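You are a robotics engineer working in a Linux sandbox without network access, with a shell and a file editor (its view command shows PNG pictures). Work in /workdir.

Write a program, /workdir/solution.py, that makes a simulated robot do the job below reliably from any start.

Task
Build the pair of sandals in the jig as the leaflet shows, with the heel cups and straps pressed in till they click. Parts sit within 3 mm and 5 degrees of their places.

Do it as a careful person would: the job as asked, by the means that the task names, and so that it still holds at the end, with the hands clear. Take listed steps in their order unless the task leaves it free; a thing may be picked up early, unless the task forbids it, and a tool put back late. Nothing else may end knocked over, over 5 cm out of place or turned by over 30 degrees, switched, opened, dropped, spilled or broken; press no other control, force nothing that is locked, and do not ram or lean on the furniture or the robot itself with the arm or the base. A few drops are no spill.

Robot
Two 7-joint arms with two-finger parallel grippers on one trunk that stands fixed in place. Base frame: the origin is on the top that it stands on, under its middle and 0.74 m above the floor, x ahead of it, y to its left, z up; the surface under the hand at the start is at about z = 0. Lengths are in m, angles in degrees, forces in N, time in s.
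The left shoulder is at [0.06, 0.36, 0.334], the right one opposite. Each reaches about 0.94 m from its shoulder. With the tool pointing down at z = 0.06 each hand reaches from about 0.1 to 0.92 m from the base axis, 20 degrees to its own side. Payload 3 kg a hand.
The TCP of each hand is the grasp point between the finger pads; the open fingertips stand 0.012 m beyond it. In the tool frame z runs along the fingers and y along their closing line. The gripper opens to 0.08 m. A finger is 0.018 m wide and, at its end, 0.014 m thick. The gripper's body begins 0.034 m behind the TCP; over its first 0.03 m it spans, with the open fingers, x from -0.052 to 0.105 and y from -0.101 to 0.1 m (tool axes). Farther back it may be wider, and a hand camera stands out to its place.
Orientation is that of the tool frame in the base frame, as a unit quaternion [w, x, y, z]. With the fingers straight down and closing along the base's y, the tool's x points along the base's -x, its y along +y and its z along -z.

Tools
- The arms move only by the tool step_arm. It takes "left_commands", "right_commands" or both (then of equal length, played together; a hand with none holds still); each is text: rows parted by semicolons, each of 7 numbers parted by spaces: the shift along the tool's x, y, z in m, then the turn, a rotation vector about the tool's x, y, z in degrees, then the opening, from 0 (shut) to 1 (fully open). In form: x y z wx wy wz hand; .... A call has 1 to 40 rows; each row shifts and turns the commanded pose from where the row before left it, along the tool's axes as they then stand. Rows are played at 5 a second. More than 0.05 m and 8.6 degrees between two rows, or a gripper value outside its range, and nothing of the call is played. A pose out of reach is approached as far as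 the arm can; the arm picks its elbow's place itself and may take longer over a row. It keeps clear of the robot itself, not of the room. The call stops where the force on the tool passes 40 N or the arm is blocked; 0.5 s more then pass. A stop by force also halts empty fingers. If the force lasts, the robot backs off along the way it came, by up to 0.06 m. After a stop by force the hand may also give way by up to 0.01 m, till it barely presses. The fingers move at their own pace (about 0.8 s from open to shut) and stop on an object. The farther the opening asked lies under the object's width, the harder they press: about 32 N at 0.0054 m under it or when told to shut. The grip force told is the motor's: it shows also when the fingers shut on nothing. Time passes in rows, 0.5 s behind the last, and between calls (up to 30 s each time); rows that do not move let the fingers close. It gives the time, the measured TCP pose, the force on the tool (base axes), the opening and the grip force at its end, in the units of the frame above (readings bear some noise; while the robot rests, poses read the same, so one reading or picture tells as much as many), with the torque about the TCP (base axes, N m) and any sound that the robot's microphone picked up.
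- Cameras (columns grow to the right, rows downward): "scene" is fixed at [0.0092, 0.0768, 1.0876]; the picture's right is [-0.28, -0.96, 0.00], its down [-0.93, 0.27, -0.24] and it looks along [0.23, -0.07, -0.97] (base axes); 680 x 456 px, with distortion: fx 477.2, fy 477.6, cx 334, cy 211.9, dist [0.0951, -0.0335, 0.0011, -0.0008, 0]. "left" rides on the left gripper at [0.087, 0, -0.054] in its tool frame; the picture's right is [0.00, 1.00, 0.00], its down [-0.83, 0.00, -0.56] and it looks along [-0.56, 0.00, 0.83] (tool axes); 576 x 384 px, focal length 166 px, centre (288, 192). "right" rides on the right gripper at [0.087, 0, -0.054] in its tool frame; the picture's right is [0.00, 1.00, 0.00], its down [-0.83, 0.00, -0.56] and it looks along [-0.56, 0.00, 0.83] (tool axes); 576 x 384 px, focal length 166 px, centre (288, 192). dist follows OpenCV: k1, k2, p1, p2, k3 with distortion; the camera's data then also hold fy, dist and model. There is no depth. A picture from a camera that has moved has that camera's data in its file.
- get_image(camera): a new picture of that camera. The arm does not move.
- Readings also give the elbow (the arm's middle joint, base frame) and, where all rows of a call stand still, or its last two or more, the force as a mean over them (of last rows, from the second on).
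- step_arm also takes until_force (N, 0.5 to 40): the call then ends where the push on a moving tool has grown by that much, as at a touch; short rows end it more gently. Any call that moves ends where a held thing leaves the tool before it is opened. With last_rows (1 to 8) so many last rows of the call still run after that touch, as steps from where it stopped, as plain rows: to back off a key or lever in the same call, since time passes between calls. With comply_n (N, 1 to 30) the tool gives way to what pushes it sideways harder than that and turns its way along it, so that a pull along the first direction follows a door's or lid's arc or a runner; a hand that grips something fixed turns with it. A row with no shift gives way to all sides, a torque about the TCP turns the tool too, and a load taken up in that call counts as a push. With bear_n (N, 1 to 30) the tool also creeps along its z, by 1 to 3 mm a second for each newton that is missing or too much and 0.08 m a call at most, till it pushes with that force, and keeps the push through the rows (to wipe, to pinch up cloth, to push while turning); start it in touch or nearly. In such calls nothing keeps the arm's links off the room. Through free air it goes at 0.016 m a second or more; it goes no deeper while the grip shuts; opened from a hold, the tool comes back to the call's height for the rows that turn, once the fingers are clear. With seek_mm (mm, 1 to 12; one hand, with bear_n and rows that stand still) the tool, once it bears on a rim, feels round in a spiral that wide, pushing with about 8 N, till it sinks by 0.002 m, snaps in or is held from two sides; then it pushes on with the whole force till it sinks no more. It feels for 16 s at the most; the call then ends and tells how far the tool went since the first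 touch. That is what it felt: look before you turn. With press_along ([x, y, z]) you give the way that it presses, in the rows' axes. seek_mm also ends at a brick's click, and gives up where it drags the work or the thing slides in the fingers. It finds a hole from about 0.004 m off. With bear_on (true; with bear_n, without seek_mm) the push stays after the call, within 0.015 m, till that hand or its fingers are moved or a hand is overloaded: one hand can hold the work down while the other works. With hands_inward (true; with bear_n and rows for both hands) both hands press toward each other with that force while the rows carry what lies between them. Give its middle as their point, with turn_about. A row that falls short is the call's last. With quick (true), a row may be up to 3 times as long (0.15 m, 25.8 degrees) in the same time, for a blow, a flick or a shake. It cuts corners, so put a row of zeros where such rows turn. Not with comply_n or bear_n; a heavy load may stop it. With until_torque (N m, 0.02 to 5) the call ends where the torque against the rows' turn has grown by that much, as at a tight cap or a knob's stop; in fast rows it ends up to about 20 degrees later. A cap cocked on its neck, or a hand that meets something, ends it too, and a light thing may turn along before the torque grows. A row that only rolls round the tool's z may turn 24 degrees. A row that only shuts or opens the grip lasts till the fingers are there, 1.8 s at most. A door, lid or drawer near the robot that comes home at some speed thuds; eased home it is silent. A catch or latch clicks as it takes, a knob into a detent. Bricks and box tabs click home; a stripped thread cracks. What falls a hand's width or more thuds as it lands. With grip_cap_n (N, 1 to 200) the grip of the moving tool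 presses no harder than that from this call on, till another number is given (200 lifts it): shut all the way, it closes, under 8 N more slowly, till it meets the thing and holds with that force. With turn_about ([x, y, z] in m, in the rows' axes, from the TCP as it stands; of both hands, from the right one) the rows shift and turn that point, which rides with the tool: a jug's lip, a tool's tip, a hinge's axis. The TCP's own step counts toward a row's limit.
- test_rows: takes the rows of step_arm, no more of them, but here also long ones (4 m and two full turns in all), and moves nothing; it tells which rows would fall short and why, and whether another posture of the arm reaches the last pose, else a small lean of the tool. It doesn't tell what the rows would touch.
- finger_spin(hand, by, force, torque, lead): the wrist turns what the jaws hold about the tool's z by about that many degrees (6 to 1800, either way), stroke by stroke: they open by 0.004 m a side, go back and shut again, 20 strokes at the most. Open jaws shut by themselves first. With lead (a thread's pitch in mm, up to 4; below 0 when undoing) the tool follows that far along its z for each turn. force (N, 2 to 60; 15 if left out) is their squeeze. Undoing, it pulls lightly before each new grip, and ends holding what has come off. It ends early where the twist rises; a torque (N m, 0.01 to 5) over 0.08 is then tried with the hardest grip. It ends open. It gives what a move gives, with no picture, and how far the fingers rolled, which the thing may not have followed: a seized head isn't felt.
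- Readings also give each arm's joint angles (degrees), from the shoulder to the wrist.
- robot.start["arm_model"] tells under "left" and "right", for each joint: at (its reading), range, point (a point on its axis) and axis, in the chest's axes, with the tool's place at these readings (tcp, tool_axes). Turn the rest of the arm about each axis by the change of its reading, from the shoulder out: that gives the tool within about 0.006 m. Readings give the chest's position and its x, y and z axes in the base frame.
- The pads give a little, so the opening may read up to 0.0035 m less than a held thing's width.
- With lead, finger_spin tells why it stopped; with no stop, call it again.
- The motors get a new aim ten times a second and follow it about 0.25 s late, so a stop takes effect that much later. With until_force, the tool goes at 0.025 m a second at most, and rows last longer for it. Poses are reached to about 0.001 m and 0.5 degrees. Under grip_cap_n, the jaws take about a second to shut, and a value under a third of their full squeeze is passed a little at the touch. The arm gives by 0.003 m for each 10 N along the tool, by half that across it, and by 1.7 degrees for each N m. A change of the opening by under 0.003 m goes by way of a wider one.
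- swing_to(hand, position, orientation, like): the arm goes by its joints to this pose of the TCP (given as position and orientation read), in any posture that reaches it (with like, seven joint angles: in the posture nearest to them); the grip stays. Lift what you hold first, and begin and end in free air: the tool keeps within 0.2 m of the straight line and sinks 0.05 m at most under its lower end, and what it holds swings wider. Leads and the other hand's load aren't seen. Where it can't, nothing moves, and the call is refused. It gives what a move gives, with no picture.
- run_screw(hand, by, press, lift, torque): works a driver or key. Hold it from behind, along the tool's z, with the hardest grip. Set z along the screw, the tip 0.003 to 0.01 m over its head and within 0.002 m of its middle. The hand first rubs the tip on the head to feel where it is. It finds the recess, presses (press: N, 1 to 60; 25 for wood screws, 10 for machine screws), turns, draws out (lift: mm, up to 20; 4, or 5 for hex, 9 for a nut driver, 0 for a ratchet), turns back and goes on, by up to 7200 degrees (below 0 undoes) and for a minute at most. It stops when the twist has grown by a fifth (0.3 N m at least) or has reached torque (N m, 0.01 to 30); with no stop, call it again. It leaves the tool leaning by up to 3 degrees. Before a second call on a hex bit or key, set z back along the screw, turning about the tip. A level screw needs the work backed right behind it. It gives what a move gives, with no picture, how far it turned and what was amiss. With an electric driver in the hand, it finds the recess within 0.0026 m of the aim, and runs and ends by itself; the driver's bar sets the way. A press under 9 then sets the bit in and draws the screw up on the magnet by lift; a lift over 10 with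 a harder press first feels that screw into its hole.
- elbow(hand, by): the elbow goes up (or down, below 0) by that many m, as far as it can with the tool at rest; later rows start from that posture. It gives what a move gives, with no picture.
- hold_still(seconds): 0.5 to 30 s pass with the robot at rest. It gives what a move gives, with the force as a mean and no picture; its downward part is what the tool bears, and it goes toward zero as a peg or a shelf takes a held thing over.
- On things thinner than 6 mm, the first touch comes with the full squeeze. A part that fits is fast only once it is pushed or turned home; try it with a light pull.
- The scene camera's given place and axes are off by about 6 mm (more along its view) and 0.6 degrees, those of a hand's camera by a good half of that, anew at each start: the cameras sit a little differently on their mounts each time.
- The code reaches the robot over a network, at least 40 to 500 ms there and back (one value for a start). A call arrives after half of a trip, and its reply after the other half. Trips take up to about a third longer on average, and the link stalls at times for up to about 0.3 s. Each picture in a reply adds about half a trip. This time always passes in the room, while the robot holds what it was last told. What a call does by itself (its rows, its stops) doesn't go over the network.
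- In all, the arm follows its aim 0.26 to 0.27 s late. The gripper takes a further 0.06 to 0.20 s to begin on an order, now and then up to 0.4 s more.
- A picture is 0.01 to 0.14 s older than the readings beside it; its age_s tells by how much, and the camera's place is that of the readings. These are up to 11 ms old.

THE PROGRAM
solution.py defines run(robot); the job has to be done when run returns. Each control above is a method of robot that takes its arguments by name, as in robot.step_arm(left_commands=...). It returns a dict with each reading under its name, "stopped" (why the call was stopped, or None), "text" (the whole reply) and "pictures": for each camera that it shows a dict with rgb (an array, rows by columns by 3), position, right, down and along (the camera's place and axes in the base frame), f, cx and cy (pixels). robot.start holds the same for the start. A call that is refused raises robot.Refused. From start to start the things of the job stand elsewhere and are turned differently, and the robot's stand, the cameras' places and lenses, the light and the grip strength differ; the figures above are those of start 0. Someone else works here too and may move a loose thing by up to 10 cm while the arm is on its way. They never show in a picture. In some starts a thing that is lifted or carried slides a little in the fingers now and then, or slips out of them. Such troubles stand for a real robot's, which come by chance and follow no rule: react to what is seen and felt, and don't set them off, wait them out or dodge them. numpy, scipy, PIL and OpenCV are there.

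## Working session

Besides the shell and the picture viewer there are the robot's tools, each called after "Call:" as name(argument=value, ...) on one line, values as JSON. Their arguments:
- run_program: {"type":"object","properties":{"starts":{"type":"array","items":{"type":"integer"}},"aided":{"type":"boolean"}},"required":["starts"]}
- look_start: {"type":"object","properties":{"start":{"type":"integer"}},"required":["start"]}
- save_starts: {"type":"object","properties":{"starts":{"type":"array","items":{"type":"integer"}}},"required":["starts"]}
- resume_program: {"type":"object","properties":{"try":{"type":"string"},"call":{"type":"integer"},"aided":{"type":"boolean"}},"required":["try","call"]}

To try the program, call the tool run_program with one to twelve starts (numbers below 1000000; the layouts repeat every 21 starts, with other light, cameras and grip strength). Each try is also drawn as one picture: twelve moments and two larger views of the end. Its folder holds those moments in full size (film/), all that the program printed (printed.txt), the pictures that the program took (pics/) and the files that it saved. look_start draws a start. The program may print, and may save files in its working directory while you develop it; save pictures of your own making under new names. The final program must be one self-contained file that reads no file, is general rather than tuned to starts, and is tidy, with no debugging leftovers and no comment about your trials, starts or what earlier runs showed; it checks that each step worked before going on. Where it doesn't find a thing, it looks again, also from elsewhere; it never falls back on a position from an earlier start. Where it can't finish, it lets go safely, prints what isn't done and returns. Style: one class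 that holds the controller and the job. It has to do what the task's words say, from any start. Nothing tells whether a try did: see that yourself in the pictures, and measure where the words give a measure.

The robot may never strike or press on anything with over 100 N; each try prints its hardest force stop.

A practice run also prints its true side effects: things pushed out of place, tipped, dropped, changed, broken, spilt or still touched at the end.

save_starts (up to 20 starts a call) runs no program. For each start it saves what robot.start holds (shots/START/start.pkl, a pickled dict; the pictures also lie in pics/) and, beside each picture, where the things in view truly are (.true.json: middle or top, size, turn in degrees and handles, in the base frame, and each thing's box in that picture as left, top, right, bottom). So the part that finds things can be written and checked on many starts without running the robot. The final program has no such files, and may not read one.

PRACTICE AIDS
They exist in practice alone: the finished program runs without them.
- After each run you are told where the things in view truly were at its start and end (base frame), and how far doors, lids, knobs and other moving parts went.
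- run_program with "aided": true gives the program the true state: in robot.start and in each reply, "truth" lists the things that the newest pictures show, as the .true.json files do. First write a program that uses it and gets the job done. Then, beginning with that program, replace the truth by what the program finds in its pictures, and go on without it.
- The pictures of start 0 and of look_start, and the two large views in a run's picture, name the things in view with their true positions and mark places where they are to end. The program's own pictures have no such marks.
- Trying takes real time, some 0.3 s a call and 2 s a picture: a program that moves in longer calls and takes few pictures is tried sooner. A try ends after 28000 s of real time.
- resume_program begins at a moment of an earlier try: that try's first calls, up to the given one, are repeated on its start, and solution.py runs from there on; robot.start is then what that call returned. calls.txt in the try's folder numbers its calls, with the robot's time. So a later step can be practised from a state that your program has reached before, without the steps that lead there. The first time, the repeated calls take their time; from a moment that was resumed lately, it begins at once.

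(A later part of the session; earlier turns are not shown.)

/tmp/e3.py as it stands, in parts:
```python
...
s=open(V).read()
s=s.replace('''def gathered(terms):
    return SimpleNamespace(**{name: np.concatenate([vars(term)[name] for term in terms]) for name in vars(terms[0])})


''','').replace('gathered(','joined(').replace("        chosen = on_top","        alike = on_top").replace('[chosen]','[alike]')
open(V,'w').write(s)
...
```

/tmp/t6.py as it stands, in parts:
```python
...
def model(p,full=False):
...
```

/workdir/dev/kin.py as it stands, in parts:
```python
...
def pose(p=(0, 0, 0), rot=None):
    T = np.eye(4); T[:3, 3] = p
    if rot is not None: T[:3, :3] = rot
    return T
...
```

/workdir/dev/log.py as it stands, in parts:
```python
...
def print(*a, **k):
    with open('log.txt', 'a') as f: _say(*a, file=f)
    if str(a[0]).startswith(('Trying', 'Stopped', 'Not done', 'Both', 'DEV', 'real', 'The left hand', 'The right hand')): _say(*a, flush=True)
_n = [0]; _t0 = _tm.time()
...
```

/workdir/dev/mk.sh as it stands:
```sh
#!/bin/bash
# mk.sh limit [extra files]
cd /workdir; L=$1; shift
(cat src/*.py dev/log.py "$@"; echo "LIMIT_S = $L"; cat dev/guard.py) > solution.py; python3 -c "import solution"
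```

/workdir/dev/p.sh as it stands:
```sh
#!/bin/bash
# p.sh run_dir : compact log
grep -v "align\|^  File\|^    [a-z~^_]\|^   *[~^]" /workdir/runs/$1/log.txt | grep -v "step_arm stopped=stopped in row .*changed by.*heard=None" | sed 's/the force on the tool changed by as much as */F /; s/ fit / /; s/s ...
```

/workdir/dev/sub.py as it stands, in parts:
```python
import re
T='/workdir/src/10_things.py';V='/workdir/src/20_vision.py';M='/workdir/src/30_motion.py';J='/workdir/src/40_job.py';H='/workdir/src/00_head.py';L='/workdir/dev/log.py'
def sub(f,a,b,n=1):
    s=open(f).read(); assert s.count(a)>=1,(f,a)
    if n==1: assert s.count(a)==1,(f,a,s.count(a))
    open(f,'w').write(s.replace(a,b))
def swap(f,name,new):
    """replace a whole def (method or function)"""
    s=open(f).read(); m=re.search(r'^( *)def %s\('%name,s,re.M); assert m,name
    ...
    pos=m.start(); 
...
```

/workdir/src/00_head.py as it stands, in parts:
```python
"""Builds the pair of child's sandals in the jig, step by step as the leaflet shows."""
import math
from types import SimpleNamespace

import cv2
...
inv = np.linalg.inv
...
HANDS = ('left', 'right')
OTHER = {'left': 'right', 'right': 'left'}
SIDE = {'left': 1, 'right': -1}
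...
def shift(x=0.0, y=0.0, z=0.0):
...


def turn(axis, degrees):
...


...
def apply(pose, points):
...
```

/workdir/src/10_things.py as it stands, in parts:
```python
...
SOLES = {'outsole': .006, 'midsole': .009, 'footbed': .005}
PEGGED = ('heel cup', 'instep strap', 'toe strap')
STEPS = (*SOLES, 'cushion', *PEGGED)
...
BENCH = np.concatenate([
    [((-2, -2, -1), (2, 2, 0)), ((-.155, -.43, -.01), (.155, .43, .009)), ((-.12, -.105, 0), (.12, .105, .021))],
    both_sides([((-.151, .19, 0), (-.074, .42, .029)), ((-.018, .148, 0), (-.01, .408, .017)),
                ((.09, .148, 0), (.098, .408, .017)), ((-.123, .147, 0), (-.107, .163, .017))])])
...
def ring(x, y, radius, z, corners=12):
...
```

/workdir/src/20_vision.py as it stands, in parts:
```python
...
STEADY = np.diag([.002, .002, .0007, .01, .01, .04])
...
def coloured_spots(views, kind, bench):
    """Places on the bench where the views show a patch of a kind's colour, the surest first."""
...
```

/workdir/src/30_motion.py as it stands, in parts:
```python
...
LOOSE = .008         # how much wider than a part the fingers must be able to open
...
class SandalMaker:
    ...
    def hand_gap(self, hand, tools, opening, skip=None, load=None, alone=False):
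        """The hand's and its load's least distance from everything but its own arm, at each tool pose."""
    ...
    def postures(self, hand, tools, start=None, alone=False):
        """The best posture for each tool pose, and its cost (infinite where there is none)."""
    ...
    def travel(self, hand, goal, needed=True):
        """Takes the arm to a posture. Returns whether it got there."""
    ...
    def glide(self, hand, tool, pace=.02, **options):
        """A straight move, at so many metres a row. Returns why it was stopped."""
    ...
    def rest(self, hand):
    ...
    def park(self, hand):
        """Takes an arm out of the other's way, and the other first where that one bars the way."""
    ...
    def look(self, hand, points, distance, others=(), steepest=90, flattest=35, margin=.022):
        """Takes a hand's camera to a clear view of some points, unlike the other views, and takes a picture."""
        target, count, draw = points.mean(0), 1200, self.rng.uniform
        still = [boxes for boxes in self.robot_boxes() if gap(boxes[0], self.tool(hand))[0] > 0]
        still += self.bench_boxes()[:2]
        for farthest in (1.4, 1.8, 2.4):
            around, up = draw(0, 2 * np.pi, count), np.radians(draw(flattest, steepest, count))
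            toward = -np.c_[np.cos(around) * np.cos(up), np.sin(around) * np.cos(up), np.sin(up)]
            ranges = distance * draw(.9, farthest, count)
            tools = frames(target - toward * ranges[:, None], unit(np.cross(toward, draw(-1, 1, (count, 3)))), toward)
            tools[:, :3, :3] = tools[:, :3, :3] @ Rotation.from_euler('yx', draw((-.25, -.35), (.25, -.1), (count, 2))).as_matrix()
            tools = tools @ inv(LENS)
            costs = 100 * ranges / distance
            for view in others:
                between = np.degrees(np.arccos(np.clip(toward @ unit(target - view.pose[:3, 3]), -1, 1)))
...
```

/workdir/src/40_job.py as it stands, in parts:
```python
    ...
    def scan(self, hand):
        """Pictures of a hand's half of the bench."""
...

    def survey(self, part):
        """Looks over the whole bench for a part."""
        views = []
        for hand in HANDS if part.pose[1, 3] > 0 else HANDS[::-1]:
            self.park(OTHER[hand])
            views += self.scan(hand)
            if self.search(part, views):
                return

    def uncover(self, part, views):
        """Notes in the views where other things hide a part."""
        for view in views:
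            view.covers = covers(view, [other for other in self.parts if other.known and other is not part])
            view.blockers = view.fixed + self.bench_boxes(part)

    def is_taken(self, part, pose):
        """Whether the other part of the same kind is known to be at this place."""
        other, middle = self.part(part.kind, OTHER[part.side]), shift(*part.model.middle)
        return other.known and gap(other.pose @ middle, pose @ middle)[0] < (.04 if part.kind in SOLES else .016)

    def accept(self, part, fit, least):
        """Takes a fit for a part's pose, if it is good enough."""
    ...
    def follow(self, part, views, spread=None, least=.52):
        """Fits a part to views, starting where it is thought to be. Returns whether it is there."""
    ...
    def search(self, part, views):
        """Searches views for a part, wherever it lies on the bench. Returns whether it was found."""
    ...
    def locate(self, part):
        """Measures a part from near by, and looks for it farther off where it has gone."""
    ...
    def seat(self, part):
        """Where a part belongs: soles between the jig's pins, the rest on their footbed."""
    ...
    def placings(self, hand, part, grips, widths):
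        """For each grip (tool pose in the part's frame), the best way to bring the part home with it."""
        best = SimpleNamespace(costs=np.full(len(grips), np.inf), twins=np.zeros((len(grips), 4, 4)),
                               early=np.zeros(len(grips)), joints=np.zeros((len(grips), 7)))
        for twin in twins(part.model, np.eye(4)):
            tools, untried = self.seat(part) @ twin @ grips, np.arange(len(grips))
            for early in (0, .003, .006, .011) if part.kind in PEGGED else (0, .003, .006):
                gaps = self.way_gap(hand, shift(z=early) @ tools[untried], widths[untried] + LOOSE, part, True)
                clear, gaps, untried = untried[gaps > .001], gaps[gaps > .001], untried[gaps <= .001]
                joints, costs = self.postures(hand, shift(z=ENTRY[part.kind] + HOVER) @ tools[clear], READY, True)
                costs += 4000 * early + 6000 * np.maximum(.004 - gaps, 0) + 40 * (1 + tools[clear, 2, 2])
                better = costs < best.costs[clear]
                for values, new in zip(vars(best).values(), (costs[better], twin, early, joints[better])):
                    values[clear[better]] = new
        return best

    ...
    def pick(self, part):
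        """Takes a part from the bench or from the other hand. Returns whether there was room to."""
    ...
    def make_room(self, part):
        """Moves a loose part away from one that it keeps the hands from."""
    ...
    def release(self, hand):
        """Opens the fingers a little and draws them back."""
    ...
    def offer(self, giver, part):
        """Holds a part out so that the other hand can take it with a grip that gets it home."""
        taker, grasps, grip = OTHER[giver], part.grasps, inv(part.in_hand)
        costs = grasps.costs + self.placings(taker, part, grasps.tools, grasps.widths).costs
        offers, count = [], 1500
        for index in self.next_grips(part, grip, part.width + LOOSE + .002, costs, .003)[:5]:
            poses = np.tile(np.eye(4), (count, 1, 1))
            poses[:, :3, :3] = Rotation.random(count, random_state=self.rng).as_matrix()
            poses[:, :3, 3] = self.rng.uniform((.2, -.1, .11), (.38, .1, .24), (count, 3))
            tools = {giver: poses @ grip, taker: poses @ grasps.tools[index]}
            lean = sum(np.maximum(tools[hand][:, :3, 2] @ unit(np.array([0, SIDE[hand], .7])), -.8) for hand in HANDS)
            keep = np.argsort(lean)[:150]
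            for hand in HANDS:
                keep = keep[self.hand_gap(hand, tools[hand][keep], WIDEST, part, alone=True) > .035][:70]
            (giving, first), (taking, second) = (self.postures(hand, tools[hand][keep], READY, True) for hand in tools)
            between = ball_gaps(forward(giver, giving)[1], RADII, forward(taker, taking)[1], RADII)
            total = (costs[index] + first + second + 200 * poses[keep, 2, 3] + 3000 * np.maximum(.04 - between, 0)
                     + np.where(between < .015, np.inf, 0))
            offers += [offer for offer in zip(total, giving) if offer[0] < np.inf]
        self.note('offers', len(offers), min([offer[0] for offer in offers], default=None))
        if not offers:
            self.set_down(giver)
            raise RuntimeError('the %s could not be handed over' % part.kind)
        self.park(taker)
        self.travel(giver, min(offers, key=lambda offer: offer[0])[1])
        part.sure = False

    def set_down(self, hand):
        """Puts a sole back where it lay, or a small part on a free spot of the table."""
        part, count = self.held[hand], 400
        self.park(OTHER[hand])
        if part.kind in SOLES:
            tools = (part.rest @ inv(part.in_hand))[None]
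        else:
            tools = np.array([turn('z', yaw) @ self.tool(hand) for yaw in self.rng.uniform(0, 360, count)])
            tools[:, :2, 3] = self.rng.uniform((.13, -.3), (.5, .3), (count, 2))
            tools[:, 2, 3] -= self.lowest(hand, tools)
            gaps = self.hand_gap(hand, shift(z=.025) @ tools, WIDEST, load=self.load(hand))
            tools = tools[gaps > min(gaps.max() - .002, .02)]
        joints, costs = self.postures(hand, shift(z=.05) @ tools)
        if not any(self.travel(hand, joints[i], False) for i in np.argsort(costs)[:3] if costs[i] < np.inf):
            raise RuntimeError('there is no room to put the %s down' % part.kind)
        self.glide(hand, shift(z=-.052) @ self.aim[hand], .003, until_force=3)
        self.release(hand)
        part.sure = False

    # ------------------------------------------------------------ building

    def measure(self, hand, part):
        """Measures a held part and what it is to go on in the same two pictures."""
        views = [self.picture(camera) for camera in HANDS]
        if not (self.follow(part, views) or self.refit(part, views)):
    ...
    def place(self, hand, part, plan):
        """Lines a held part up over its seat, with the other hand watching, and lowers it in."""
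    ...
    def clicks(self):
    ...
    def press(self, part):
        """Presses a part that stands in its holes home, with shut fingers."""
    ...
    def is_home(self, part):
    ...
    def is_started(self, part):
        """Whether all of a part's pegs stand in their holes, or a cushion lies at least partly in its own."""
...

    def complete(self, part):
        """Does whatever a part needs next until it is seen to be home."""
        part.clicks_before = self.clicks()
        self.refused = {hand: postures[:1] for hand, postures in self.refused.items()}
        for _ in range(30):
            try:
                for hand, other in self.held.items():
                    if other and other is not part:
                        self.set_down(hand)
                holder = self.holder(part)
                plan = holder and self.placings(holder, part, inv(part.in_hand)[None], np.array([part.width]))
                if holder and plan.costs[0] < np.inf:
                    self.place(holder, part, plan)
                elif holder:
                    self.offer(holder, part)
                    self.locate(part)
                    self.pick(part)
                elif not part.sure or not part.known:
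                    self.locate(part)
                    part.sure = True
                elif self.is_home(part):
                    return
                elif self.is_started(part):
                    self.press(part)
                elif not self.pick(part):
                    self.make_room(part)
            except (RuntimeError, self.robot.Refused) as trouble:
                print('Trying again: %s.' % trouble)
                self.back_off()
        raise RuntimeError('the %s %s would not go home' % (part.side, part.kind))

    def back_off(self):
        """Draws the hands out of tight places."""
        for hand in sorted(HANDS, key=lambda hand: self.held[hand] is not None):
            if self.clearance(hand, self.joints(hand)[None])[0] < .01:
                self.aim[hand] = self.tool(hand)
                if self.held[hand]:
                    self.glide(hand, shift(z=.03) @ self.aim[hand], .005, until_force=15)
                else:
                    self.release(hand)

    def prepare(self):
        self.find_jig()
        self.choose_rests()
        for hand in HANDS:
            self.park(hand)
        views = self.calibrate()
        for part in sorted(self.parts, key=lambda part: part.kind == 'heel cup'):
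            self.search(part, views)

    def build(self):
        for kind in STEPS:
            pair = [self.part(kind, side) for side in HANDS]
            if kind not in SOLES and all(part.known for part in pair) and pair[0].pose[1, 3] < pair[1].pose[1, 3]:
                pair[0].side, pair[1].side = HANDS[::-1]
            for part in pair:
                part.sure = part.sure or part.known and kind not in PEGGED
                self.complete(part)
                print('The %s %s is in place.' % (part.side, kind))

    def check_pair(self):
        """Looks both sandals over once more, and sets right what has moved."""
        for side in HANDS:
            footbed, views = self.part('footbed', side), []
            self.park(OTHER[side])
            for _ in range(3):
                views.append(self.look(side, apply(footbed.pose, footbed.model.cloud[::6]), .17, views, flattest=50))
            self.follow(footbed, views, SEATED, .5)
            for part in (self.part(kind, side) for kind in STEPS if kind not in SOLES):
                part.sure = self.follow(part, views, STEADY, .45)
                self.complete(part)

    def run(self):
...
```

```bash
cd /workdir; export OMP_NUM_THREADS=1 OPENBLAS_NUM_THREADS=1; python3 - <<'E'
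exec(open('dev/sub.py').read())
sub(J,'''                costs += 4000 * early + 6000 * np.maximum(.004 - gaps, 0) + 40 * (1 + tools[clear, 2, 2])
''','''                costs += 4000 * early + 6000 * np.maximum(.004 - gaps, 0) + 40 * (1 + tools[clear, 2, 2])
                costs += 250 * np.maximum(SIDE[hand] * tools[clear, 1, 2] - .2, 0)      # in the watching hand's way
''')
sub(M,'''        for farthest in (1.4, 1.8, 2.4):
''','''        for farthest, margin in ((1.4, margin), (1.8, margin), (2.4, margin), (2, .02), (3, .02)):
''')
swap(J,'survey','''    def survey(self, part):
        """Looks over the whole bench for a part."""
        views = []
        for hand in HANDS if part.pose[1, 3] > 0 else HANDS[::-1]:
            self.park(OTHER[hand])
            views += self.scan(hand)
            if self.search(part, views):
                return
        self.look_closer(part, views)

    def look_closer(self, part, views):
        """Searches for a part from near by wherever some views show a patch of its colour."""
        self.uncover(part, views)
        for spot in coloured_spots(views, part.kind, self.bench)[:3] if part.kind not in SOLES else ():
            hand, close = HANDS[int(spot[1] < 0)], []
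            self.park(OTHER[hand])
            for _ in range(3):
                close.append(self.look(hand, spot + ring(0, 0, .03, 0), .155, close, flattest=45))
            if self.search(part, close):
                return
''')
swap(J,'set_down','''    def set_down(self, hand):
        """Puts a sole back where it lay, or a small part on the free board where the soles lay."""
        part, count = self.held[hand], 150
        self.park(OTHER[hand])
        poses, costs = part.rest[None], np.zeros(1)
        if part.kind not in SOLES:
            ways_up = [part.rest, self.seat(part), part.pose] * (count // 3)
            poses = np.array([turn('z', self.rng.uniform(0, 360)) @ way_up for way_up in ways_up])
            spots = apply(self.bench, np.c_[np.full(count, .04), self.rng.uniform(.2, .34, count) * SIDE[hand],
                                            np.full(count, BENCH[1, 1, 2])])
            poses[:, :3, 3] += spots - apply(poses, part.model.middle[None])[:, 0]
            poses[:, 2, 3] += spots[:, 2] - apply(poses, part.model.cloud)[..., 2].min(1)
            others = np.array([other.pose[:3, 3] for other in self.parts if other is not part])
            costs = 3000 * np.maximum(.1 - cKDTree(others).query(spots)[0], 0) + np.tile((0, 50, 200), count // 3)
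        tools = poses @ inv(part.in_hand)
        sunk = np.maximum(.002 - self.hand_gap(hand, tools, part.width + LOOSE, part), 0) * (part.kind not in SOLES)
        joints, awkward = self.postures(hand, shift(z=.05) @ tools)
        costs = costs + awkward + 20000 * sunk
        if not any(self.travel(hand, joints[i], False) for i in np.argsort(costs)[:3] if costs[i] < np.inf):
            raise RuntimeError('there is no room to put the %s down' % part.kind)
        self.glide(hand, shift(z=-.052) @ self.aim[hand], .003, until_force=3)
        self.release(hand)
        part.sure = False
''')
swap(J,'complete','''    def complete(self, part):
        """Does whatever a part needs next until it is seen to be home, or gives up for now."""
        part.clicks_before, stuck = self.clicks(), 0
        self.refused = {hand: postures[:1] for hand, postures in self.refused.items()}
        for _ in range(16):
            try:
                for hand, other in self.held.items():
                    if other and (other is not part or stuck > 2):
                        stuck = 0
                        self.set_down(hand)
                holder = self.holder(part)
                plan = holder and self.placings(holder, part, inv(part.in_hand)[None], np.array([part.width]))
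                if holder and plan.costs[0] < np.inf:
                    self.place(holder, part, plan)
                elif holder:
                    self.offer(holder, part)
                    self.locate(part)
                    self.pick(part)
                elif not part.sure or not part.known:
                    self.locate(part)
                    part.sure = True
                elif self.is_home(part):
                    return
                elif self.is_started(part):
                    self.press(part)
                elif not self.pick(part):
                    self.make_room(part)
            except (RuntimeError, self.robot.Refused) as trouble:
                print('Trying again: %s.' % trouble)
                stuck = stuck + 1 if self.holder(part) else 0
                self.back_off()

    def complete_all(self, parts):
        """Takes turns at some parts till all of them are home."""
        for part in parts * 4:
            if not self.is_home(part):
                self.complete(part)
        for part in parts:
            if not self.is_home(part):
                raise RuntimeError('the %s %s would not go home' % (part.side, part.kind))
''')
sub(J,'''        for part in sorted(self.parts, key=lambda part: part.kind == 'heel cup'):
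            self.search(part, views)
''','''        for seek in (self.search, self.look_closer):
            for part in sorted(self.parts, key=lambda part: part.kind == 'heel cup'):
                if not part.known:
                    seek(part, views)
''')
sub(J,'''                part.sure = part.sure or part.known and kind not in PEGGED
                self.complete(part)
                print('The %s %s is in place.' % (part.side, kind))
''','''                part.sure = part.sure or part.known and kind not in PEGGED
            self.complete_all(pair)
            print('Both %ss are in place.' % kind)
''')
sub(J,'''            for part in (self.part(kind, side) for kind in STEPS if kind not in SOLES):
                part.sure = self.follow(part, views, STEADY, .45)
                self.complete(part)
''','''            fitted = [self.part(kind, side) for kind in STEPS if kind not in SOLES]
            for part in fitted:
                part.sure = self.follow(part, views, STEADY, .45)
            self.complete_all(fitted)
''')
sub(L,"'Not done', 'Both', 'DEV'","'Not done', 'Both sandals', 'DEV'")
E
grep -n "def prepare" -A12 src/40_job.py; dev/mk.sh 4200; rm -f log.txt
```

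```text
613:    def prepare(self):
614-        self.find_jig()
615-        self.choose_rests()
616-        for hand in HANDS:
617-            self.park(hand)
618-        views = self.calibrate()
619-        for seek in (self.search, self.look_closer):
620-            for part in sorted(self.parts, key=lambda part: part.kind == 'heel cup'):
621-                if not part.known:
622-                    seek(part, views)
623-
624-    def build(self):
625-        for kind in STEPS:
```

```bash
cd /workdir; python3 - <<'E'
exec(open('dev/sub.py').read())
sub(J,'''            self.park(OTHER[hand])
            for _ in range(3):
                close.append(self.look(hand, spot + ring(0, 0, .03, 0), .155, close, flattest=45))
            if self.search(part, close):
                return
''','''            with suppress(RuntimeError):
                self.park(OTHER[hand])
                for _ in range(3):
                    close.append(self.look(hand, spot + ring(0, 0, .03, 0), .155, close, flattest=45))
            if close and self.search(part, close):
                return
''')
sub(H,"import math\n","import math\nfrom contextlib import suppress\n")
E
dev/mk.sh 4200; rm -f log.txt
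```

```text
(no output)
```

Call:
run_program(starts=[2,9,10,15,16,19], aided=true)

```text
start 2: the program ran to its end; ended at 1374 s after 641 calls; force stops 0; side effects: none; picture: runs/033_start2/film.png
truly, at the start (base frame, m): left sandal outsole middle [0.412, 0.365, 0.02], turned 0.0 degrees; left sandal midsole middle [0.412, 0.17, 0.022], turned 0.0 degrees; left sandal footbed middle [0.412, 0.268, 0.02], turned 0.0 degrees; heel cushion middle [0.252, 0.145, 0.021], turned -90.0 degrees; right sandal outsole middle [0.412, -0.386, 0.02], turned 0.0 degrees; right sandal midsole middle [0.412, -0.191, 0.022], turned 0.0 degrees; right sandal footbed middle [0.412, -0.288, 0.02], turned 0.0 degrees; heel cushion middle [0.252, -0.165, 0.021], turned -90.0 degrees; heel cup middle [0.212, 0.458, 0.025], turned -114.0 degrees; instep strap middle [0.328, 0.498, 0.01], turned 51.0 degrees; toe strap middle [0.178, 0.378, 0.01], turned -10.0 degrees; heel cup middle [0.163, -0.126, 0.025], turned 102.0 degrees; instep strap middle [0.179, -0.223, 0.01], turned -68.0 degrees; toe strap middle [0.189, -0.413, 0.013], turned 180.0 degrees; sandal leaflet middle [0.643, -0.016, 0.133], turned -91.0 degrees
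truly, at the end (base frame, m): left sandal outsole middle [0.367, 0.043, 0.024], turned 0.0 degrees; left sandal midsole middle [0.367, 0.042, 0.032], turned 0.0 degrees; left sandal footbed middle [0.367, 0.043, 0.039], turned 0.0 degrees; right sandal outsole middle [0.366, -0.063, 0.024], turned 0.0 degrees; right sandal midsole middle [0.367, -0.062, 0.032], turned 0.0 degrees; right sandal footbed middle [0.366, -0.062, 0.039], turned 0.0 degrees; heel cup middle [0.301, 0.043, 0.048], turned 0.0 degrees; instep strap middle [0.378, 0.047, 0.053], turned 0.0 degrees; toe strap middle [0.178, 0.378, 0.01], turned -10.0 degrees; heel cup middle [0.3, -0.062, 0.048], turned 0.0 degrees; instep strap middle [0.377, -0.066, 0.053], turned -180.0 degrees; toe strap middle [0.418, -0.061, 0.047], turned 180.0 degrees; white sock tub middle [0.267, 0.682, 0.023], turned -90.0 degrees
Trying again: there is no room to grip a toe strap.
Trying again: there is no room to grip a toe strap.
Trying again: there is no room to grip a toe strap.
Trying again: there is no room to grip a toe strap.
Trying again: there is no room to grip a toe strap.
Trying again: there is no room to grip a toe strap.
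Trying again: there is no room to grip a toe strap.
Trying again: there is no room to grip a toe strap.
Trying again: the toe strap could not be handed over.
Trying again: there is no room to grip a toe strap.
Trying again: there is no room to grip a toe strap.
Trying again: there is no room to grip a toe strap.
DEV STOP too many troubles
real 2095 s, cpu 601 s

start 9: the program ran to its end; ended at 1332 s after 668 calls; force stops 0; side effects: none; picture: runs/033_start9/film.png
truly, at the start (base frame, m): left sandal outsole middle [0.412, 0.315, 0.02], turned 0.0 degrees; left sandal midsole middle [0.412, 0.12, 0.022], turned 0.0 degrees; left sandal footbed middle [0.412, 0.218, 0.02], turned 0.0 degrees; heel cushion middle [0.252, 0.095, 0.021], turned -90.0 degrees; right sandal outsole middle [0.412, -0.436, 0.02], turned 0.0 degrees; right sandal midsole middle [0.412, -0.241, 0.022], turned 0.0 degrees; right sandal footbed middle [0.412, -0.338, 0.02], turned 0.0 degrees; heel cushion middle [0.252, -0.215, 0.021], turned -90.0 degrees; heel cup middle [0.153, 0.001, 0.02], turned 78.0 degrees; instep strap middle [0.17, 0.272, 0.01], turned -101.0 degrees; toe strap middle [0.229, 0.397, 0.011], turned 76.0 degrees; heel cup middle [0.173, -0.043, 0.025], turned 146.0 degrees; instep strap middle [0.169, -0.172, 0.01], turned -86.0 degrees; toe strap middle [0.285, -0.478, 0.029], turned -180.0 degrees; sandal leaflet middle [0.644, -0.036, 0.133], turned -91.0 degrees; sandal jig middle [0.367, -0.06, 0.03], turned -90.0 degrees
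truly, at the end (base frame, m): left sandal outsole middle [0.366, -0.007, 0.024], turned 0.0 degrees; left sandal midsole middle [0.366, -0.007, 0.032], turned 0.0 degrees; left sandal footbed middle [0.366, -0.008, 0.039], turned 0.0 degrees; heel cushion middle [0.303, -0.008, 0.04], turned -73.0 degrees; right sandal outsole middle [0.366, -0.113, 0.024], turned 0.0 degrees; right sandal midsole middle [0.366, -0.112, 0.032], turned 0.0 degrees; right sandal footbed middle [0.366, -0.112, 0.039], turned 0.0 degrees; heel cushion middle [0.304, -0.112, 0.04], turned -94.0 degrees; heel cup middle [0.3, -0.008, 0.048], turned 0.0 degrees; instep strap middle [0.378, -0.003, 0.053], turned 0.0 degrees; toe strap middle [0.418, -0.009, 0.047], turned 0.0 degrees; heel cup middle [0.3, -0.112, 0.048], turned 0.0 degrees; instep strap middle [0.377, -0.117, 0.053], turned -180.0 degrees; toe strap middle [0.418, -0.112, 0.047], turned 0.0 degrees
Trying again: the instep strap is not where it was.
Both sandals are built.
real 2020 s, cpu 367 s

start 10: the program ran to its end; ended at 1470 s after 816 calls; force stops 1, the hardest at 40 N; side effects: none; picture: runs/033_start10/film.png
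truly, at the start (base frame, m): left sandal outsole middle [0.412, 0.265, 0.02], turned 0.0 degrees; left sandal midsole middle [0.412, 0.07, 0.022], turned 0.0 degrees; left sandal footbed middle [0.412, 0.168, 0.02], turned 0.0 degrees; heel cushion middle [0.252, 0.045, 0.021], turned -90.0 degrees; right sandal outsole middle [0.412, -0.486, 0.02], turned 0.0 degrees; right sandal midsole middle [0.412, -0.291, 0.022], turned 0.0 degrees; right sandal footbed middle [0.412, -0.388, 0.02], turned 0.0 degrees; heel cushion middle [0.252, -0.265, 0.021], turned -90.0 degrees; heel cup middle [0.175, 0.179, 0.025], turned -90.0 degrees; instep strap middle [0.167, 0.037, 0.01], turned -15.0 degrees; toe strap middle [0.176, 0.285, 0.01], turned -85.0 degrees; heel cup middle [0.153, -0.095, 0.025], turned -85.0 degrees; instep strap middle [0.253, -0.591, 0.01], turned 121.0 degrees; toe strap middle [0.166, -0.483, 0.023], turned -52.0 degrees; sandal leaflet middle [0.637, -0.11, 0.133], turned -90.0 degrees; sandal jig middle [0.367, -0.11, 0.03], turned -90.0 degrees
truly, at the end (base frame, m): left sandal outsole middle [0.366, -0.058, 0.024], turned 0.0 degrees; left sandal midsole middle [0.366, -0.058, 0.032], turned 0.0 degrees; left sandal footbed middle [0.366, -0.058, 0.039], turned 0.0 degrees; heel cushion middle [0.303, -0.058, 0.04], turned -132.0 degrees; right sandal outsole middle [0.366, -0.163, 0.024], turned 0.0 degrees; right sandal midsole middle [0.366, -0.163, 0.032], turned -1.0 degrees; right sandal footbed middle [0.367, -0.163, 0.039], turned -1.0 degrees; heel cushion middle [0.303, -0.162, 0.04], turned 9.0 degrees; heel cup middle [0.3, -0.058, 0.048], turned 0.0 degrees; instep strap middle [0.377, -0.054, 0.053], turned 0.0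 degrees; toe strap middle [0.418, -0.059, 0.047], turned -1.0 degrees; heel cup middle [0.3, -0.162, 0.048], turned -1.0 degrees; instep strap middle [0.377, -0.167, 0.053], turned -180.0 degrees; toe strap middle [0.418, -0.162, 0.047], turned 180.0 degrees
Trying again: the outsole slipped out of the left hand.
Trying again: the toe strap does not go in.
Both sandals are built.
real 2414 s, cpu 382 s

start 15: the program ran to its end; ended at 1410 s after 717 calls; force stops 0; side effects: none; picture: runs/033_start15/film.png
truly, at the start (base frame, m): left sandal outsole middle [0.412, 0.365, 0.02], turned 0.0 degrees; left sandal midsole middle [0.412, 0.17, 0.022], turned 0.0 degrees; left sandal footbed middle [0.412, 0.268, 0.02], turned 0.0 degrees; heel cushion middle [0.252, 0.145, 0.021], turned -90.0 degrees; right sandal outsole middle [0.412, -0.385, 0.02], turned 0.0 degrees; right sandal midsole middle [0.412, -0.19, 0.022], turned 0.0 degrees; right sandal footbed middle [0.412, -0.288, 0.02], turned 0.0 degrees; heel cushion middle [0.252, -0.165, 0.021], turned -90.0 degrees; heel cup middle [0.181, 0.403, 0.025], turned 119.0 degrees; instep strap middle [0.201, 0.48, 0.01], turned -32.0 degrees; heel cup middle [0.183, -0.29, 0.02], turned 71.0 degrees; instep strap middle [0.176, -0.112, 0.01], turned -63.0 degrees; toe strap middle [0.181, -0.178, 0.023], turned -30.0 degrees; sandal leaflet middle [0.637, -0.01, 0.133], turned -90.0 degrees; sandal jig middle [0.367, -0.01, 0.03], turned -90.0 degrees; sandal board middle [0.367, -0.01, 0.015], turned -90.0 degrees
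truly, at the end (base frame, m): left sandal outsole middle [0.367, 0.042, 0.024], turned 0.0 degrees; left sandal midsole middle [0.367, 0.042, 0.032], turned 0.0 degrees; left sandal footbed middle [0.368, 0.042, 0.039], turned 1.0 degrees; heel cushion middle [0.305, 0.04, 0.04], turned -71.0 degrees; right sandal outsole middle [0.367, -0.063, 0.024], turned 0.0 degrees; right sandal midsole middle [0.367, -0.063, 0.032], turned 0.0 degrees; right sandal footbed middle [0.367, -0.063, 0.039], turned 0.0 degrees; heel cushion middle [0.304, -0.062, 0.04], turned -77.0 degrees; heel cup middle [0.301, 0.042, 0.048], turned 0.0 degrees; instep strap middle [0.379, 0.046, 0.053], turned 0.0 degrees; toe strap middle [0.419, 0.041, 0.047], turned -180.0 degrees; heel cup middle [0.301, -0.063, 0.048], turned 0.0 degrees; instep strap middle [0.378, -0.067, 0.053], turned 0.0 degrees; toe strap middle [0.419, -0.062, 0.047], turned 0.0 degrees
Trying again: the place for the heel cup is not where it was.
Trying again: the place for the heel cup is not where it was.
Trying again: the place for the heel cup is not where it was.
Trying again: the toe strap could not be handed over.
Both sandals are built.
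real 2052 s, cpu 357 s

start 16: the program ran to its end; ended at 1301 s after 658 calls; force stops 0; side effects: none; picture: runs/033_start16/film.png
truly, at the start (base frame, m): left sandal outsole middle [0.412, 0.415, 0.02], turned 0.0 degrees; left sandal midsole middle [0.412, 0.22, 0.022], turned 0.0 degrees; left sandal footbed middle [0.412, 0.318, 0.02], turned 0.0 degrees; heel cushion middle [0.252, 0.195, 0.021], turned -90.0 degrees; right sandal outsole middle [0.412, -0.335, 0.02], turned 0.0 degrees; right sandal midsole middle [0.412, -0.14, 0.022], turned 0.0 degrees; right sandal footbed middle [0.412, -0.238, 0.02], turned 0.0 degrees; heel cushion middle [0.252, -0.115, 0.021], turned -90.0 degrees; heel cup middle [0.176, 0.157, 0.025], turned 166.0 degrees; instep strap middle [0.165, 0.058, 0.01], turned 87.0 degrees; toe strap middle [0.183, 0.383, 0.023], turned 34.0 degrees; heel cup middle [0.443, -0.416, 0.025], turned 113.0 degrees; instep strap middle [0.224, -0.395, 0.011], turned -122.0 degrees; toe strap middle [0.149, -0.164, 0.023], turned -54.0 degrees; sandal leaflet middle [0.641, -0.013, 0.133], turned -88.0 degrees; sandal jig middle [0.367, 0.04, 0.03], turned -90.0 degrees
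truly, at the end (base frame, m): left sandal outsole middle [0.367, 0.093, 0.024], turned 0.0 degrees; left sandal midsole middle [0.366, 0.092, 0.032], turned 0.0 degrees; left sandal footbed middle [0.367, 0.093, 0.039], turned 0.0 degrees; heel cushion middle [0.303, 0.092, 0.04], turned -90.0 degrees; right sandal outsole middle [0.366, -0.012, 0.024], turned 0.0 degrees; right sandal midsole middle [0.366, -0.013, 0.032], turned 0.0 degrees; right sandal footbed middle [0.367, -0.013, 0.039], turned 0.0 degrees; heel cushion middle [0.304, -0.013, 0.04], turned -49.0 degrees; heel cup middle [0.3, 0.092, 0.048], turned 0.0 degrees; instep strap middle [0.378, 0.097, 0.053], turned -179.0 degrees; toe strap middle [0.418, 0.092, 0.047], turned 180.0 degrees; heel cup middle [0.3, -0.012, 0.048], turned 0.0 degrees; instep strap middle [0.377, -0.016, 0.053], turned 0.0 degrees; toe strap middle [0.418, -0.011, 0.047], turned 0.0 degrees
Trying again: the toe strap has turned in the fingers.
Trying again: the toe strap could not be handed over.
Both sandals are built.
real 2028 s, cpu 391 s

start 19: the program ran to its end; ended at 1291 s after 669 calls; force stops 0; side effects: none; picture: runs/033_start19/film.png
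truly, at the start (base frame, m): left sandal outsole middle [0.362, 0.365, 0.02], turned 0.0 degrees; left sandal midsole middle [0.362, 0.17, 0.022], turned 0.0 degrees; left sandal footbed middle [0.362, 0.268, 0.02], turned 0.0 degrees; heel cushion middle [0.202, 0.145, 0.021], turned -90.0 degrees; right sandal outsole middle [0.362, -0.386, 0.02], turned 0.0 degrees; right sandal midsole middle [0.362, -0.191, 0.022], turned 0.0 degrees; right sandal footbed middle [0.362, -0.288, 0.02], turned 0.0 degrees; heel cushion middle [0.202, -0.165, 0.021], turned -90.0 degrees; heel cup middle [0.201, 0.22, 0.036], turned 0.0 degrees; instep strap middle [0.153, 0.122, 0.015], turned 38.0 degrees; toe strap middle [0.121, 0.228, 0.01], turned 150.0 degrees; heel cup middle [0.222, -0.464, 0.025], turned 90.0 degrees; instep strap middle [0.121, -0.116, 0.01], turned 99.0 degrees; toe strap middle [0.11, -0.196, 0.023], turned -112.0 degrees; sandal leaflet middle [0.586, -0.149, 0.133], turned -90.0 degrees; sandal jig middle [0.317, -0.01, 0.03], turned -90.0 degrees
truly, at the end (base frame, m): left sandal outsole middle [0.316, 0.042, 0.024], turned 0.0 degrees; left sandal midsole middle [0.316, 0.042, 0.032], turned 0.0 degrees; left sandal footbed middle [0.316, 0.042, 0.039], turned 0.0 degrees; heel cushion middle [0.252, 0.042, 0.04], turned -70.0 degrees; right sandal outsole middle [0.317, -0.063, 0.024], turned 0.0 degrees; right sandal midsole middle [0.317, -0.063, 0.032], turned 0.0 degrees; right sandal footbed middle [0.317, -0.063, 0.039], turned 0.0 degrees; heel cushion middle [0.254, -0.063, 0.04], turned -69.0 degrees; heel cup middle [0.25, 0.042, 0.048], turned -1.0 degrees; instep strap middle [0.327, 0.046, 0.053], turned -1.0 degrees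; toe strap middle [0.368, 0.041, 0.047], turned 180.0 degrees; heel cup middle [0.25, -0.063, 0.048], turned 0.0 degrees; instep strap middle [0.328, -0.067, 0.053], turned 0.0 degrees; toe strap middle [0.368, -0.062, 0.047], turned 1.0 degrees
Trying again: the right arm found no way to its goal.
Trying again: the toe strap slipped out of the left hand.
Trying again: the left arm did not get where it was sent (stopped (left hand): the held thing left the tool; the commanded pose is now the measured one).
Both sandals are built.
real 1902 s, cpu 366 s
```

```bash
cd /workdir; grep -n "stopped=" runs/033_start10/log.txt | grep -v "changed by" | cut -c1-200; dev/p.sh 033_start10 180 | awk '/==== .*toe strap/{p=1} p' | head -75
```

```text
25:      c62 step_arm stopped=stopped in row 4 (left hand): the held thing left the tool; the commanded p heard=None
42:      c106 step_arm stopped=stopped in row 16 (right hand): the force on the tool passed its limit at 4 heard=None
180:      c366 step_arm stopped=None heard=snap
209:      c426 step_arm stopped=None heard=snap
264:      c542 step_arm stopped=None heard=snap
==== right toe strap from call 546
 982 c552 f112 right toe strap 0.894 doubt 0.8227 moved 1.229 [-200.2 -372.5 18.5 0.3 -0.2 -52.2]
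 982 c552 pick plan right 848 235.5 onward 51.65 width 0.0684 tool z [-0.2587 0.5313 -0.8067]
 1007 c556 f113 right toe strap 0.8862 doubt 0.599 moved 0.2796 [-200.3 -372.8 18.5 0.3 -0.1 -52.2]
 1014 c560 gripped right 0.067 0.0684 [-0.0014 0.0004 0.0009 -0.0029 0.0009 -0.0006] [0.2, 0.3, 0.2]
 1018 c563 f114 right toe strap 0.8856 doubt 0.5679 moved 0.9696 [-199.4 -372.7 83.9 -0.2 -0.1 -52.1]
 1028 c570 f115 right toe strap 0.8354 doubt 0.4404 moved 0.7465 [51.8 -49.9 77.7 0.2 0.3 -0. ]
 1028 c570 f116 right footbed 0.8393 doubt 0.4172 moved 0.5044 [0.1 -51.9 36.2 0.1 0. 0.2]
 1031 c573 f117 right toe strap 0.8247 doubt 0.5198 moved 0.5185 [51.8 -49.8 62.6 0.3 -0.5 0. ]
 1031 c573 f118 right footbed 0.812 doubt 0.435 moved 0.156 [0. -51.9 36.2 0.1 0. 0.2]
 1035 c574 lowered row 8 (right hand): 9.91 [0.4173 0.3893] [1.0, -1.1, 1.3] S
 1039 c577 lowered row 3 (right hand): 9.516 [-0.2881 -2.5086] [-0.1, -0.3, 2.9] S
 1042 c580 lowered row 3 (right hand): 9.615 [0.7142 -1.7114] [-0.1, -0.2, 1.4] S
 1046 c583 lowered row 3 (right hand): 9.999 [-0.8837 -0.7581] [0.0, -0.3, 1.4] S
 1049 c586 lowered row 4 (right hand): 9.501 [0.8199 -0.7637] [-0.4, 0.1, 2.2] S
 1053 c589 lowered row 3 (right hand): 9.703 [-0.6853 -2.3585] [0.5, -0.2, 2.3] S
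 1056 c592 lowered row 3 (right hand): 9.501 [-0.4819 -1.3596] [0.4, 0.4, 2.6] S
 1060 c595 lowered row 3 (right hand): 9.312 [0.3113 -2.7373] [0.7, -0.1, 0.3] S
 1067 c601 f119 right toe strap 0.8578 doubt 0.6098 moved 0.3235 [51. -52.9 69.5 -0. -0.2 0. ]
 1067 c601 f120 right footbed 0.8226 doubt 0.4528 moved 1.957 [0.2 -52.6 36.2 0.1 -0. -0.6]
 1070 c604 f121 right toe strap 0.8488 doubt 0.6266 moved 0.4212 [52. -51.8 62.7 -0.1 -0.4 -0.4]
 1070 c604 f122 right footbed 0.8275 doubt 0.4478 moved 0.2865 [0.1 -52.7 36.1 0.1 0. -0.7]
 1074 c605 lowered row 8 (right hand): 10.32 [1.0212 -0.1134] [0.0, -0.7, 1.1] S
 1077 c608 lowered row 3 (right hand): 10.31 [-0.071 -0.3486] [0.7, 0.0, 1.8] S
 1081 c611 lowered row 3 (right hand): 10.34 [0.3919 0.0318] [0.4, -0.9, 3.1] S
 1084 c614 lowered row 4 (right hand): 10.53 [-1.4804 -0.3869] [1.2, -0.3, 2.1] S
 1088 c617 lowered row 3 (right hand): 10.53 [0.3979 1.5345] [0.5, -0.1, 1.0] S
 1092 c620 lowered row 4 (right hand): 10.13 [-1.3719 -1.0867] [-0.9, 0.2, 0.9] S
 1096 c623 lowered row 4 (right hand): 10.13 [-0.4771 -0.3751] [1.4, -0.2, 2.0] S
 1099 c626 lowered row 4 (right hand): 9.939 [0.5724 0.1826] [-0.6, 0.7, 1.1] S
 1115 c634 f123 right toe strap 0.7868 doubt 0.5511 moved 3.741 [49.8 -51.8 69.3 0.7 -4.6 0.7]
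 1115 c634 f124 right footbed 0.7515 doubt 0.4023 moved 1.044 [0.6 -53. 36.1 0.1 0. -0.2]
 1120 c639 f125 right toe strap 0.7628 doubt 0.558 moved 0.738 [52. -51.3 62.1 0.1 -0.2 -0.3]
 1120 c639 f126 right footbed 0.7072 doubt 0.3548 moved 0.8537 [0.6 -52.7 35.7 0.1 0.2 -0.1]
 1123 c640 lowered row 7 (right hand): 10.68 [0.1186 -0.3752] [-0.1, 0.5, 1.4] S
 1127 c643 lowered row 4 (right hand): 10.28 [-0.2017 -0.3293] [1.6, 0.3, 2.2] S
 1130 c646 lowered row 4 (right hand): 10.28 [0.2031 -1.2238] [-0.1, 0.4, 1.5] S
 1134 c649 lowered row 3 (right hand): 10.36 [-2.0991 -0.7545] [1.3, 0.2, 1.3] S
 1137 c652 lowered row 3 (right hand): 10.67 [0.3977 0.5493] [0.8, -1.2, 0.9] S
 1141 c655 lowered row 4 (right hand): 10.58 [-1.5973 -1.0977] [0.1, 0.3, 0.2] S
 1144 c658 lowered row 4 (right hand): 10.48 [-1.1985 0.2026] [0.4, 0.2, 2.2] S
 1148 c661 lowered row 4 (right hand): 10.39 [-0.5912 -1.2639] [-0.1, 0.4, 2.1] S
Trying again: the toe strap does not go in.
 place:1711 <- complete:1826
 1181 c676 f127 right toe strap 0.03494 doubt 1.404 moved 8.31 [44.3 -217.9 26. -4.2 -8.8 -32.4]
 1181 c676 f128 right toe strap 0.8621 doubt 0.2998 moved 70.63 [63.4 -230.7 19.4 109.2 -31.7 109.3]
 1181 c676 pick plan right 812 347.1 onward inf width 0.003984 tool z [0.0015 0.0056 -1. ]
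 1181 c676 pick plan right 812 347.1 onward inf width 0.003984 tool z [0.0015 0.0056 -1. ]
 1216 c681 f129 right toe strap 0.8943 doubt 0.5662 moved 0.7767 [63.9 -231. 19.1 25.2 87.3 -25.2]
 1221 c684 gripped right 0.0035 0.003984 [-0.0007 0.0011 0.0007 0.0018 -0.001 0.0029] [1.1, -0.1, 2.0]
 1225 c687 f130 right toe strap 0.911 doubt 0.7412 moved 0.8561 [64.7 -230.5 83.3 25.5 87.2 -25.6]
 1225 c687 offers 162 151.9
 1241 c693 f131 right toe strap 0.7891 doubt 0.5098 moved 2.118 [-32.8 158.5 195.3 -15.8 2.9 134.9]
 1241 c693 pick plan left 827 76.27 onward 25.01 width 0.065 tool z [0.182 -0.1176 -0.9763]
 1251 c698 f132 right toe strap 0.791 doubt 0.5494 moved 0.5073 [-32.6 158.5 195. -15.8 3. 135.3]
 1258 c701 gripped left 0.0634 0.065 [-0.0003 -0.0002 0.0008 0.0014 -0. -0.0013] [0.1, 0.7, 0.0]
 1261 c704 f133 right toe strap 0.8275 doubt 0.4184 moved 0.5838 [-32.6 158.2 195.3 -16.2 2.6 135.3]
 1274 c712 f134 right toe strap 0.7817 doubt 0.4019 moved 0.562 [52.2 -51.7 76.8 0.7 -0.5 179.7]
 1274 c712 f135 right footbed 0.8223 doubt 0.3535 moved 1.513 [0.8 -52.9 36.2 0. 0. -0.8]
 1278 c716 f136 right toe strap 0.7875 doubt 0.4412 moved 0.6936 [51.7 -51.5 62.4 0.2 0.1 179.5]
 1278 c716 f137 right footbed 0.7115 doubt 0.3898 moved 0.4552 [0.6 -52.6 36. 0.1 0. -0.8]
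 1283 c717 lowered None 1.99 [-0.2503 0.0087] [0.4, 0.3, 2.4] S
 c718 step_arm stopped=row 6 (left hand): F w heard=S
 1285 c718 pushed row 6 (left hand): 1.092 [0.2, 0.9, 0.2] S
 1288 c722 f138 right toe strap 0.7472 doubt 0.4414 moved 0.8049 [52.4 -51.5 41.7 0.1 -0.1 179.3]
==== left toe strap from call 722
 1299 c729 f139 left toe strap 0.7092 doubt 0.5819 moved 0.6662 [-189. 400.4 10.3 63.3 -72.6 63.5]
 1299 c729 pick plan right 900 460.8 onward inf width 0.004899 tool z [-0.4319 -0.1159 -0.8944]
 1325 c733 f140 left toe strap 0.7852 doubt 0.5306 moved 0.4553 [-189.3 400.4 10. 63.4 -72.8 63.4]
 1331 c738 gripped right 0.0038 0.004899 [-0. -0.0005 -0.0002 -0. 0.0002 0.0029] [0.1, 0.4, 0.2]
 1336 c741 f141 left toe strap 0.6443 doubt 1.008 moved 3.893 [-189.8 399.3 73.5 64.4 -75.5 66.6]
 1336 c741 offers 38 240.6
 1349 c747 f142 left toe strap 0.8138 doubt 0.4331 moved 1.904 [-64.8 146.4 232.3 -84.8 -10. -66.4]
 1349 c747 pick plan left 719 153.5 onward 55.7 width 0.0702 tool z [-0.2222 -0.9539 0.2019]
 1357 c751 f143 left toe strap 0.8206 doubt 0.4195 moved 0.6054 [-64.7 146.1 232.3 -84.4 -10.4 -66. ]
```

```bash
cd /workdir; sed -n '19,56p' runs/033_start10/log.txt | cut -c1-190
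```

```text
   98 c51  pick plan left 0 79.13 onward 51.9 width 0.04992 tool z [-0.001   0.0002 -1.    ]
  135 c55 f015 fit left outsole 0.8971 doubt 0.3794 moved 0.7507 [ 45.7 375.6  16.3   0.   -0.1  -0.1]
  136 c56  align [ 0.0348  0.4909 -0.5507] 0.2514
  138 c57  align [ 0.2348 -0.6091  0.7493] 0.3336
  138 c58  align [ 0.2348  0.3909 -0.2507] 0.2514
  142 c60  gripped left 0.0514 0.04992 [-0.0001 -0.0007  0.      0.0026  0.0035  0.0007] [0.2, 0.4, 0.1]
      c62 step_arm stopped=stopped in row 4 (left hand): the held thing left the tool; the commanded p heard=None
Trying again: the outsole slipped out of the left hand.
      check_hold:1184 <- glide:1170 <- pick:1585 <- complete:1838
  160 c72 f016 fit left outsole 0.8592 doubt 0.2902 moved 48.21 [ 43.2 375.3  16.1  -0.    0.    0.5]
  173 c77 f017 fit left outsole 0.8611 doubt 0.2455 moved 1.172 [ 43.6 374.9  16.5   0.8   0.    0.5]
  173 c77  pick plan right 8 97.86 onward 46.76 width 0.05154 tool z [-0.0014  0.0145 -0.9999]
  185 c84 f018 fit left outsole 0.8979 doubt 0.3588 moved 0.7978 [ 43.6 375.2  16.2   0.4  -0.1   0.4]
  187 c85  align [-0.6135  0.8097 -0.1197] 0.08812
  188 c86  align [ 0.7865  0.0097 -0.3197] 0.08812
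  189 c87  align [-0.5135  0.0097 -0.0197] 0.08812
  193 c89  gripped right 0.0524 0.05154 [ 0.0001 -0.0008 -0.0004 -0.0012 -0.0009  0.0003] [0.9, -0.6, 0.7]
  197 c92 f019 fit left outsole 0.8677 doubt 0.3503 moved 0.6663 [ 43.6 374.4  80.1   0.2   0.    0.7]
  212 c102 f020 fit left outsole 0.861 doubt 0.2367 moved 1.159 [-0.8 53.  67.6  0.5  0.5  0.1]
  212 c102  jig check 0.7913 doubt 0.248 [-0.9247  0.209  -0.1688  0.21   -0.0443 -0.0905]
  215 c103  align [ 0.4902 -0.3858  0.0345] 0.1369
  215 c105 f021 fit left outsole 0.8657 doubt 0.2344 moved 0.1568 [-0.4 53.1 52.9  0.1  0.1  0.1]
  215 c105  jig check 0.8113 doubt 0.2633 [-0.0046 -0.0524  0.1578 -0.0438  0.1327  0.2146]
      c106 step_arm stopped=stopped in row 16 (right hand): the force on the tool passed its limit at 4 heard=None
  220 c106  lowered stopped in row 16 (right hand) 1.255 [ 0.1476 -0.0552] [-1.0, -0.5, 0.0] 
  224 c110 f022 fit left outsole 0.8835 doubt 0.2715 moved 0.5784 [-0.2 52.7 20.7  0.2 -0.1  0.1]
==== right outsole from call 110
  224 c110  pick plan right 0 72.32 onward 49.19 width 0.04992 tool z [-0.0015  0.0006 -1.    ]
  240 c118 f023 fit right outsole 0.9081 doubt 0.3489 moved 0.496 [  46.2 -375.9   16.6    0.1   -0.1   -0. ]
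  241 c119  align [-0.0416 -0.0525 -0.2247] 0.2696
  245 c121  gripped right 0.0507 0.04992 [ 0.0009  0.0002  0.001  -0.      0.0053 -0.0033] [-0.2, 0.2, 0.6]
  249 c124 f024 fit right outsole 0.8486 doubt 0.4027 moved 1.148 [  46.  -376.3   80.7   -0.2   -0.    -0. ]
  263 c133 f025 fit right outsole 0.8379 doubt 0.3535 moved 1.33 [ -0.2 -53.8  68.6   0.7  -0.1  -0.4]
  263 c133  jig check 0.7937 doubt 0.2853 [ 1.0882 -0.4661 -0.1509 -0.1512 -0.1177  0.224 ]
  266 c134  align [-0.2421 -0.2751 -0.0637] 0.1657
  266 c136 f026 fit right outsole 0.8831 doubt 0.3271 moved 0.4268 [  0.1 -52.6  53.2   0.1   0.1  -0. ]
  266 c136  jig check 0.7688 doubt 0.3125 [ 0.0279  0.0702  0.0347 -0.0416 -0.0413 -0.8633]
      c137 step_arm stopped=stopped in row 17 (right hand): the force on the tool changed by as much as heard=None
```

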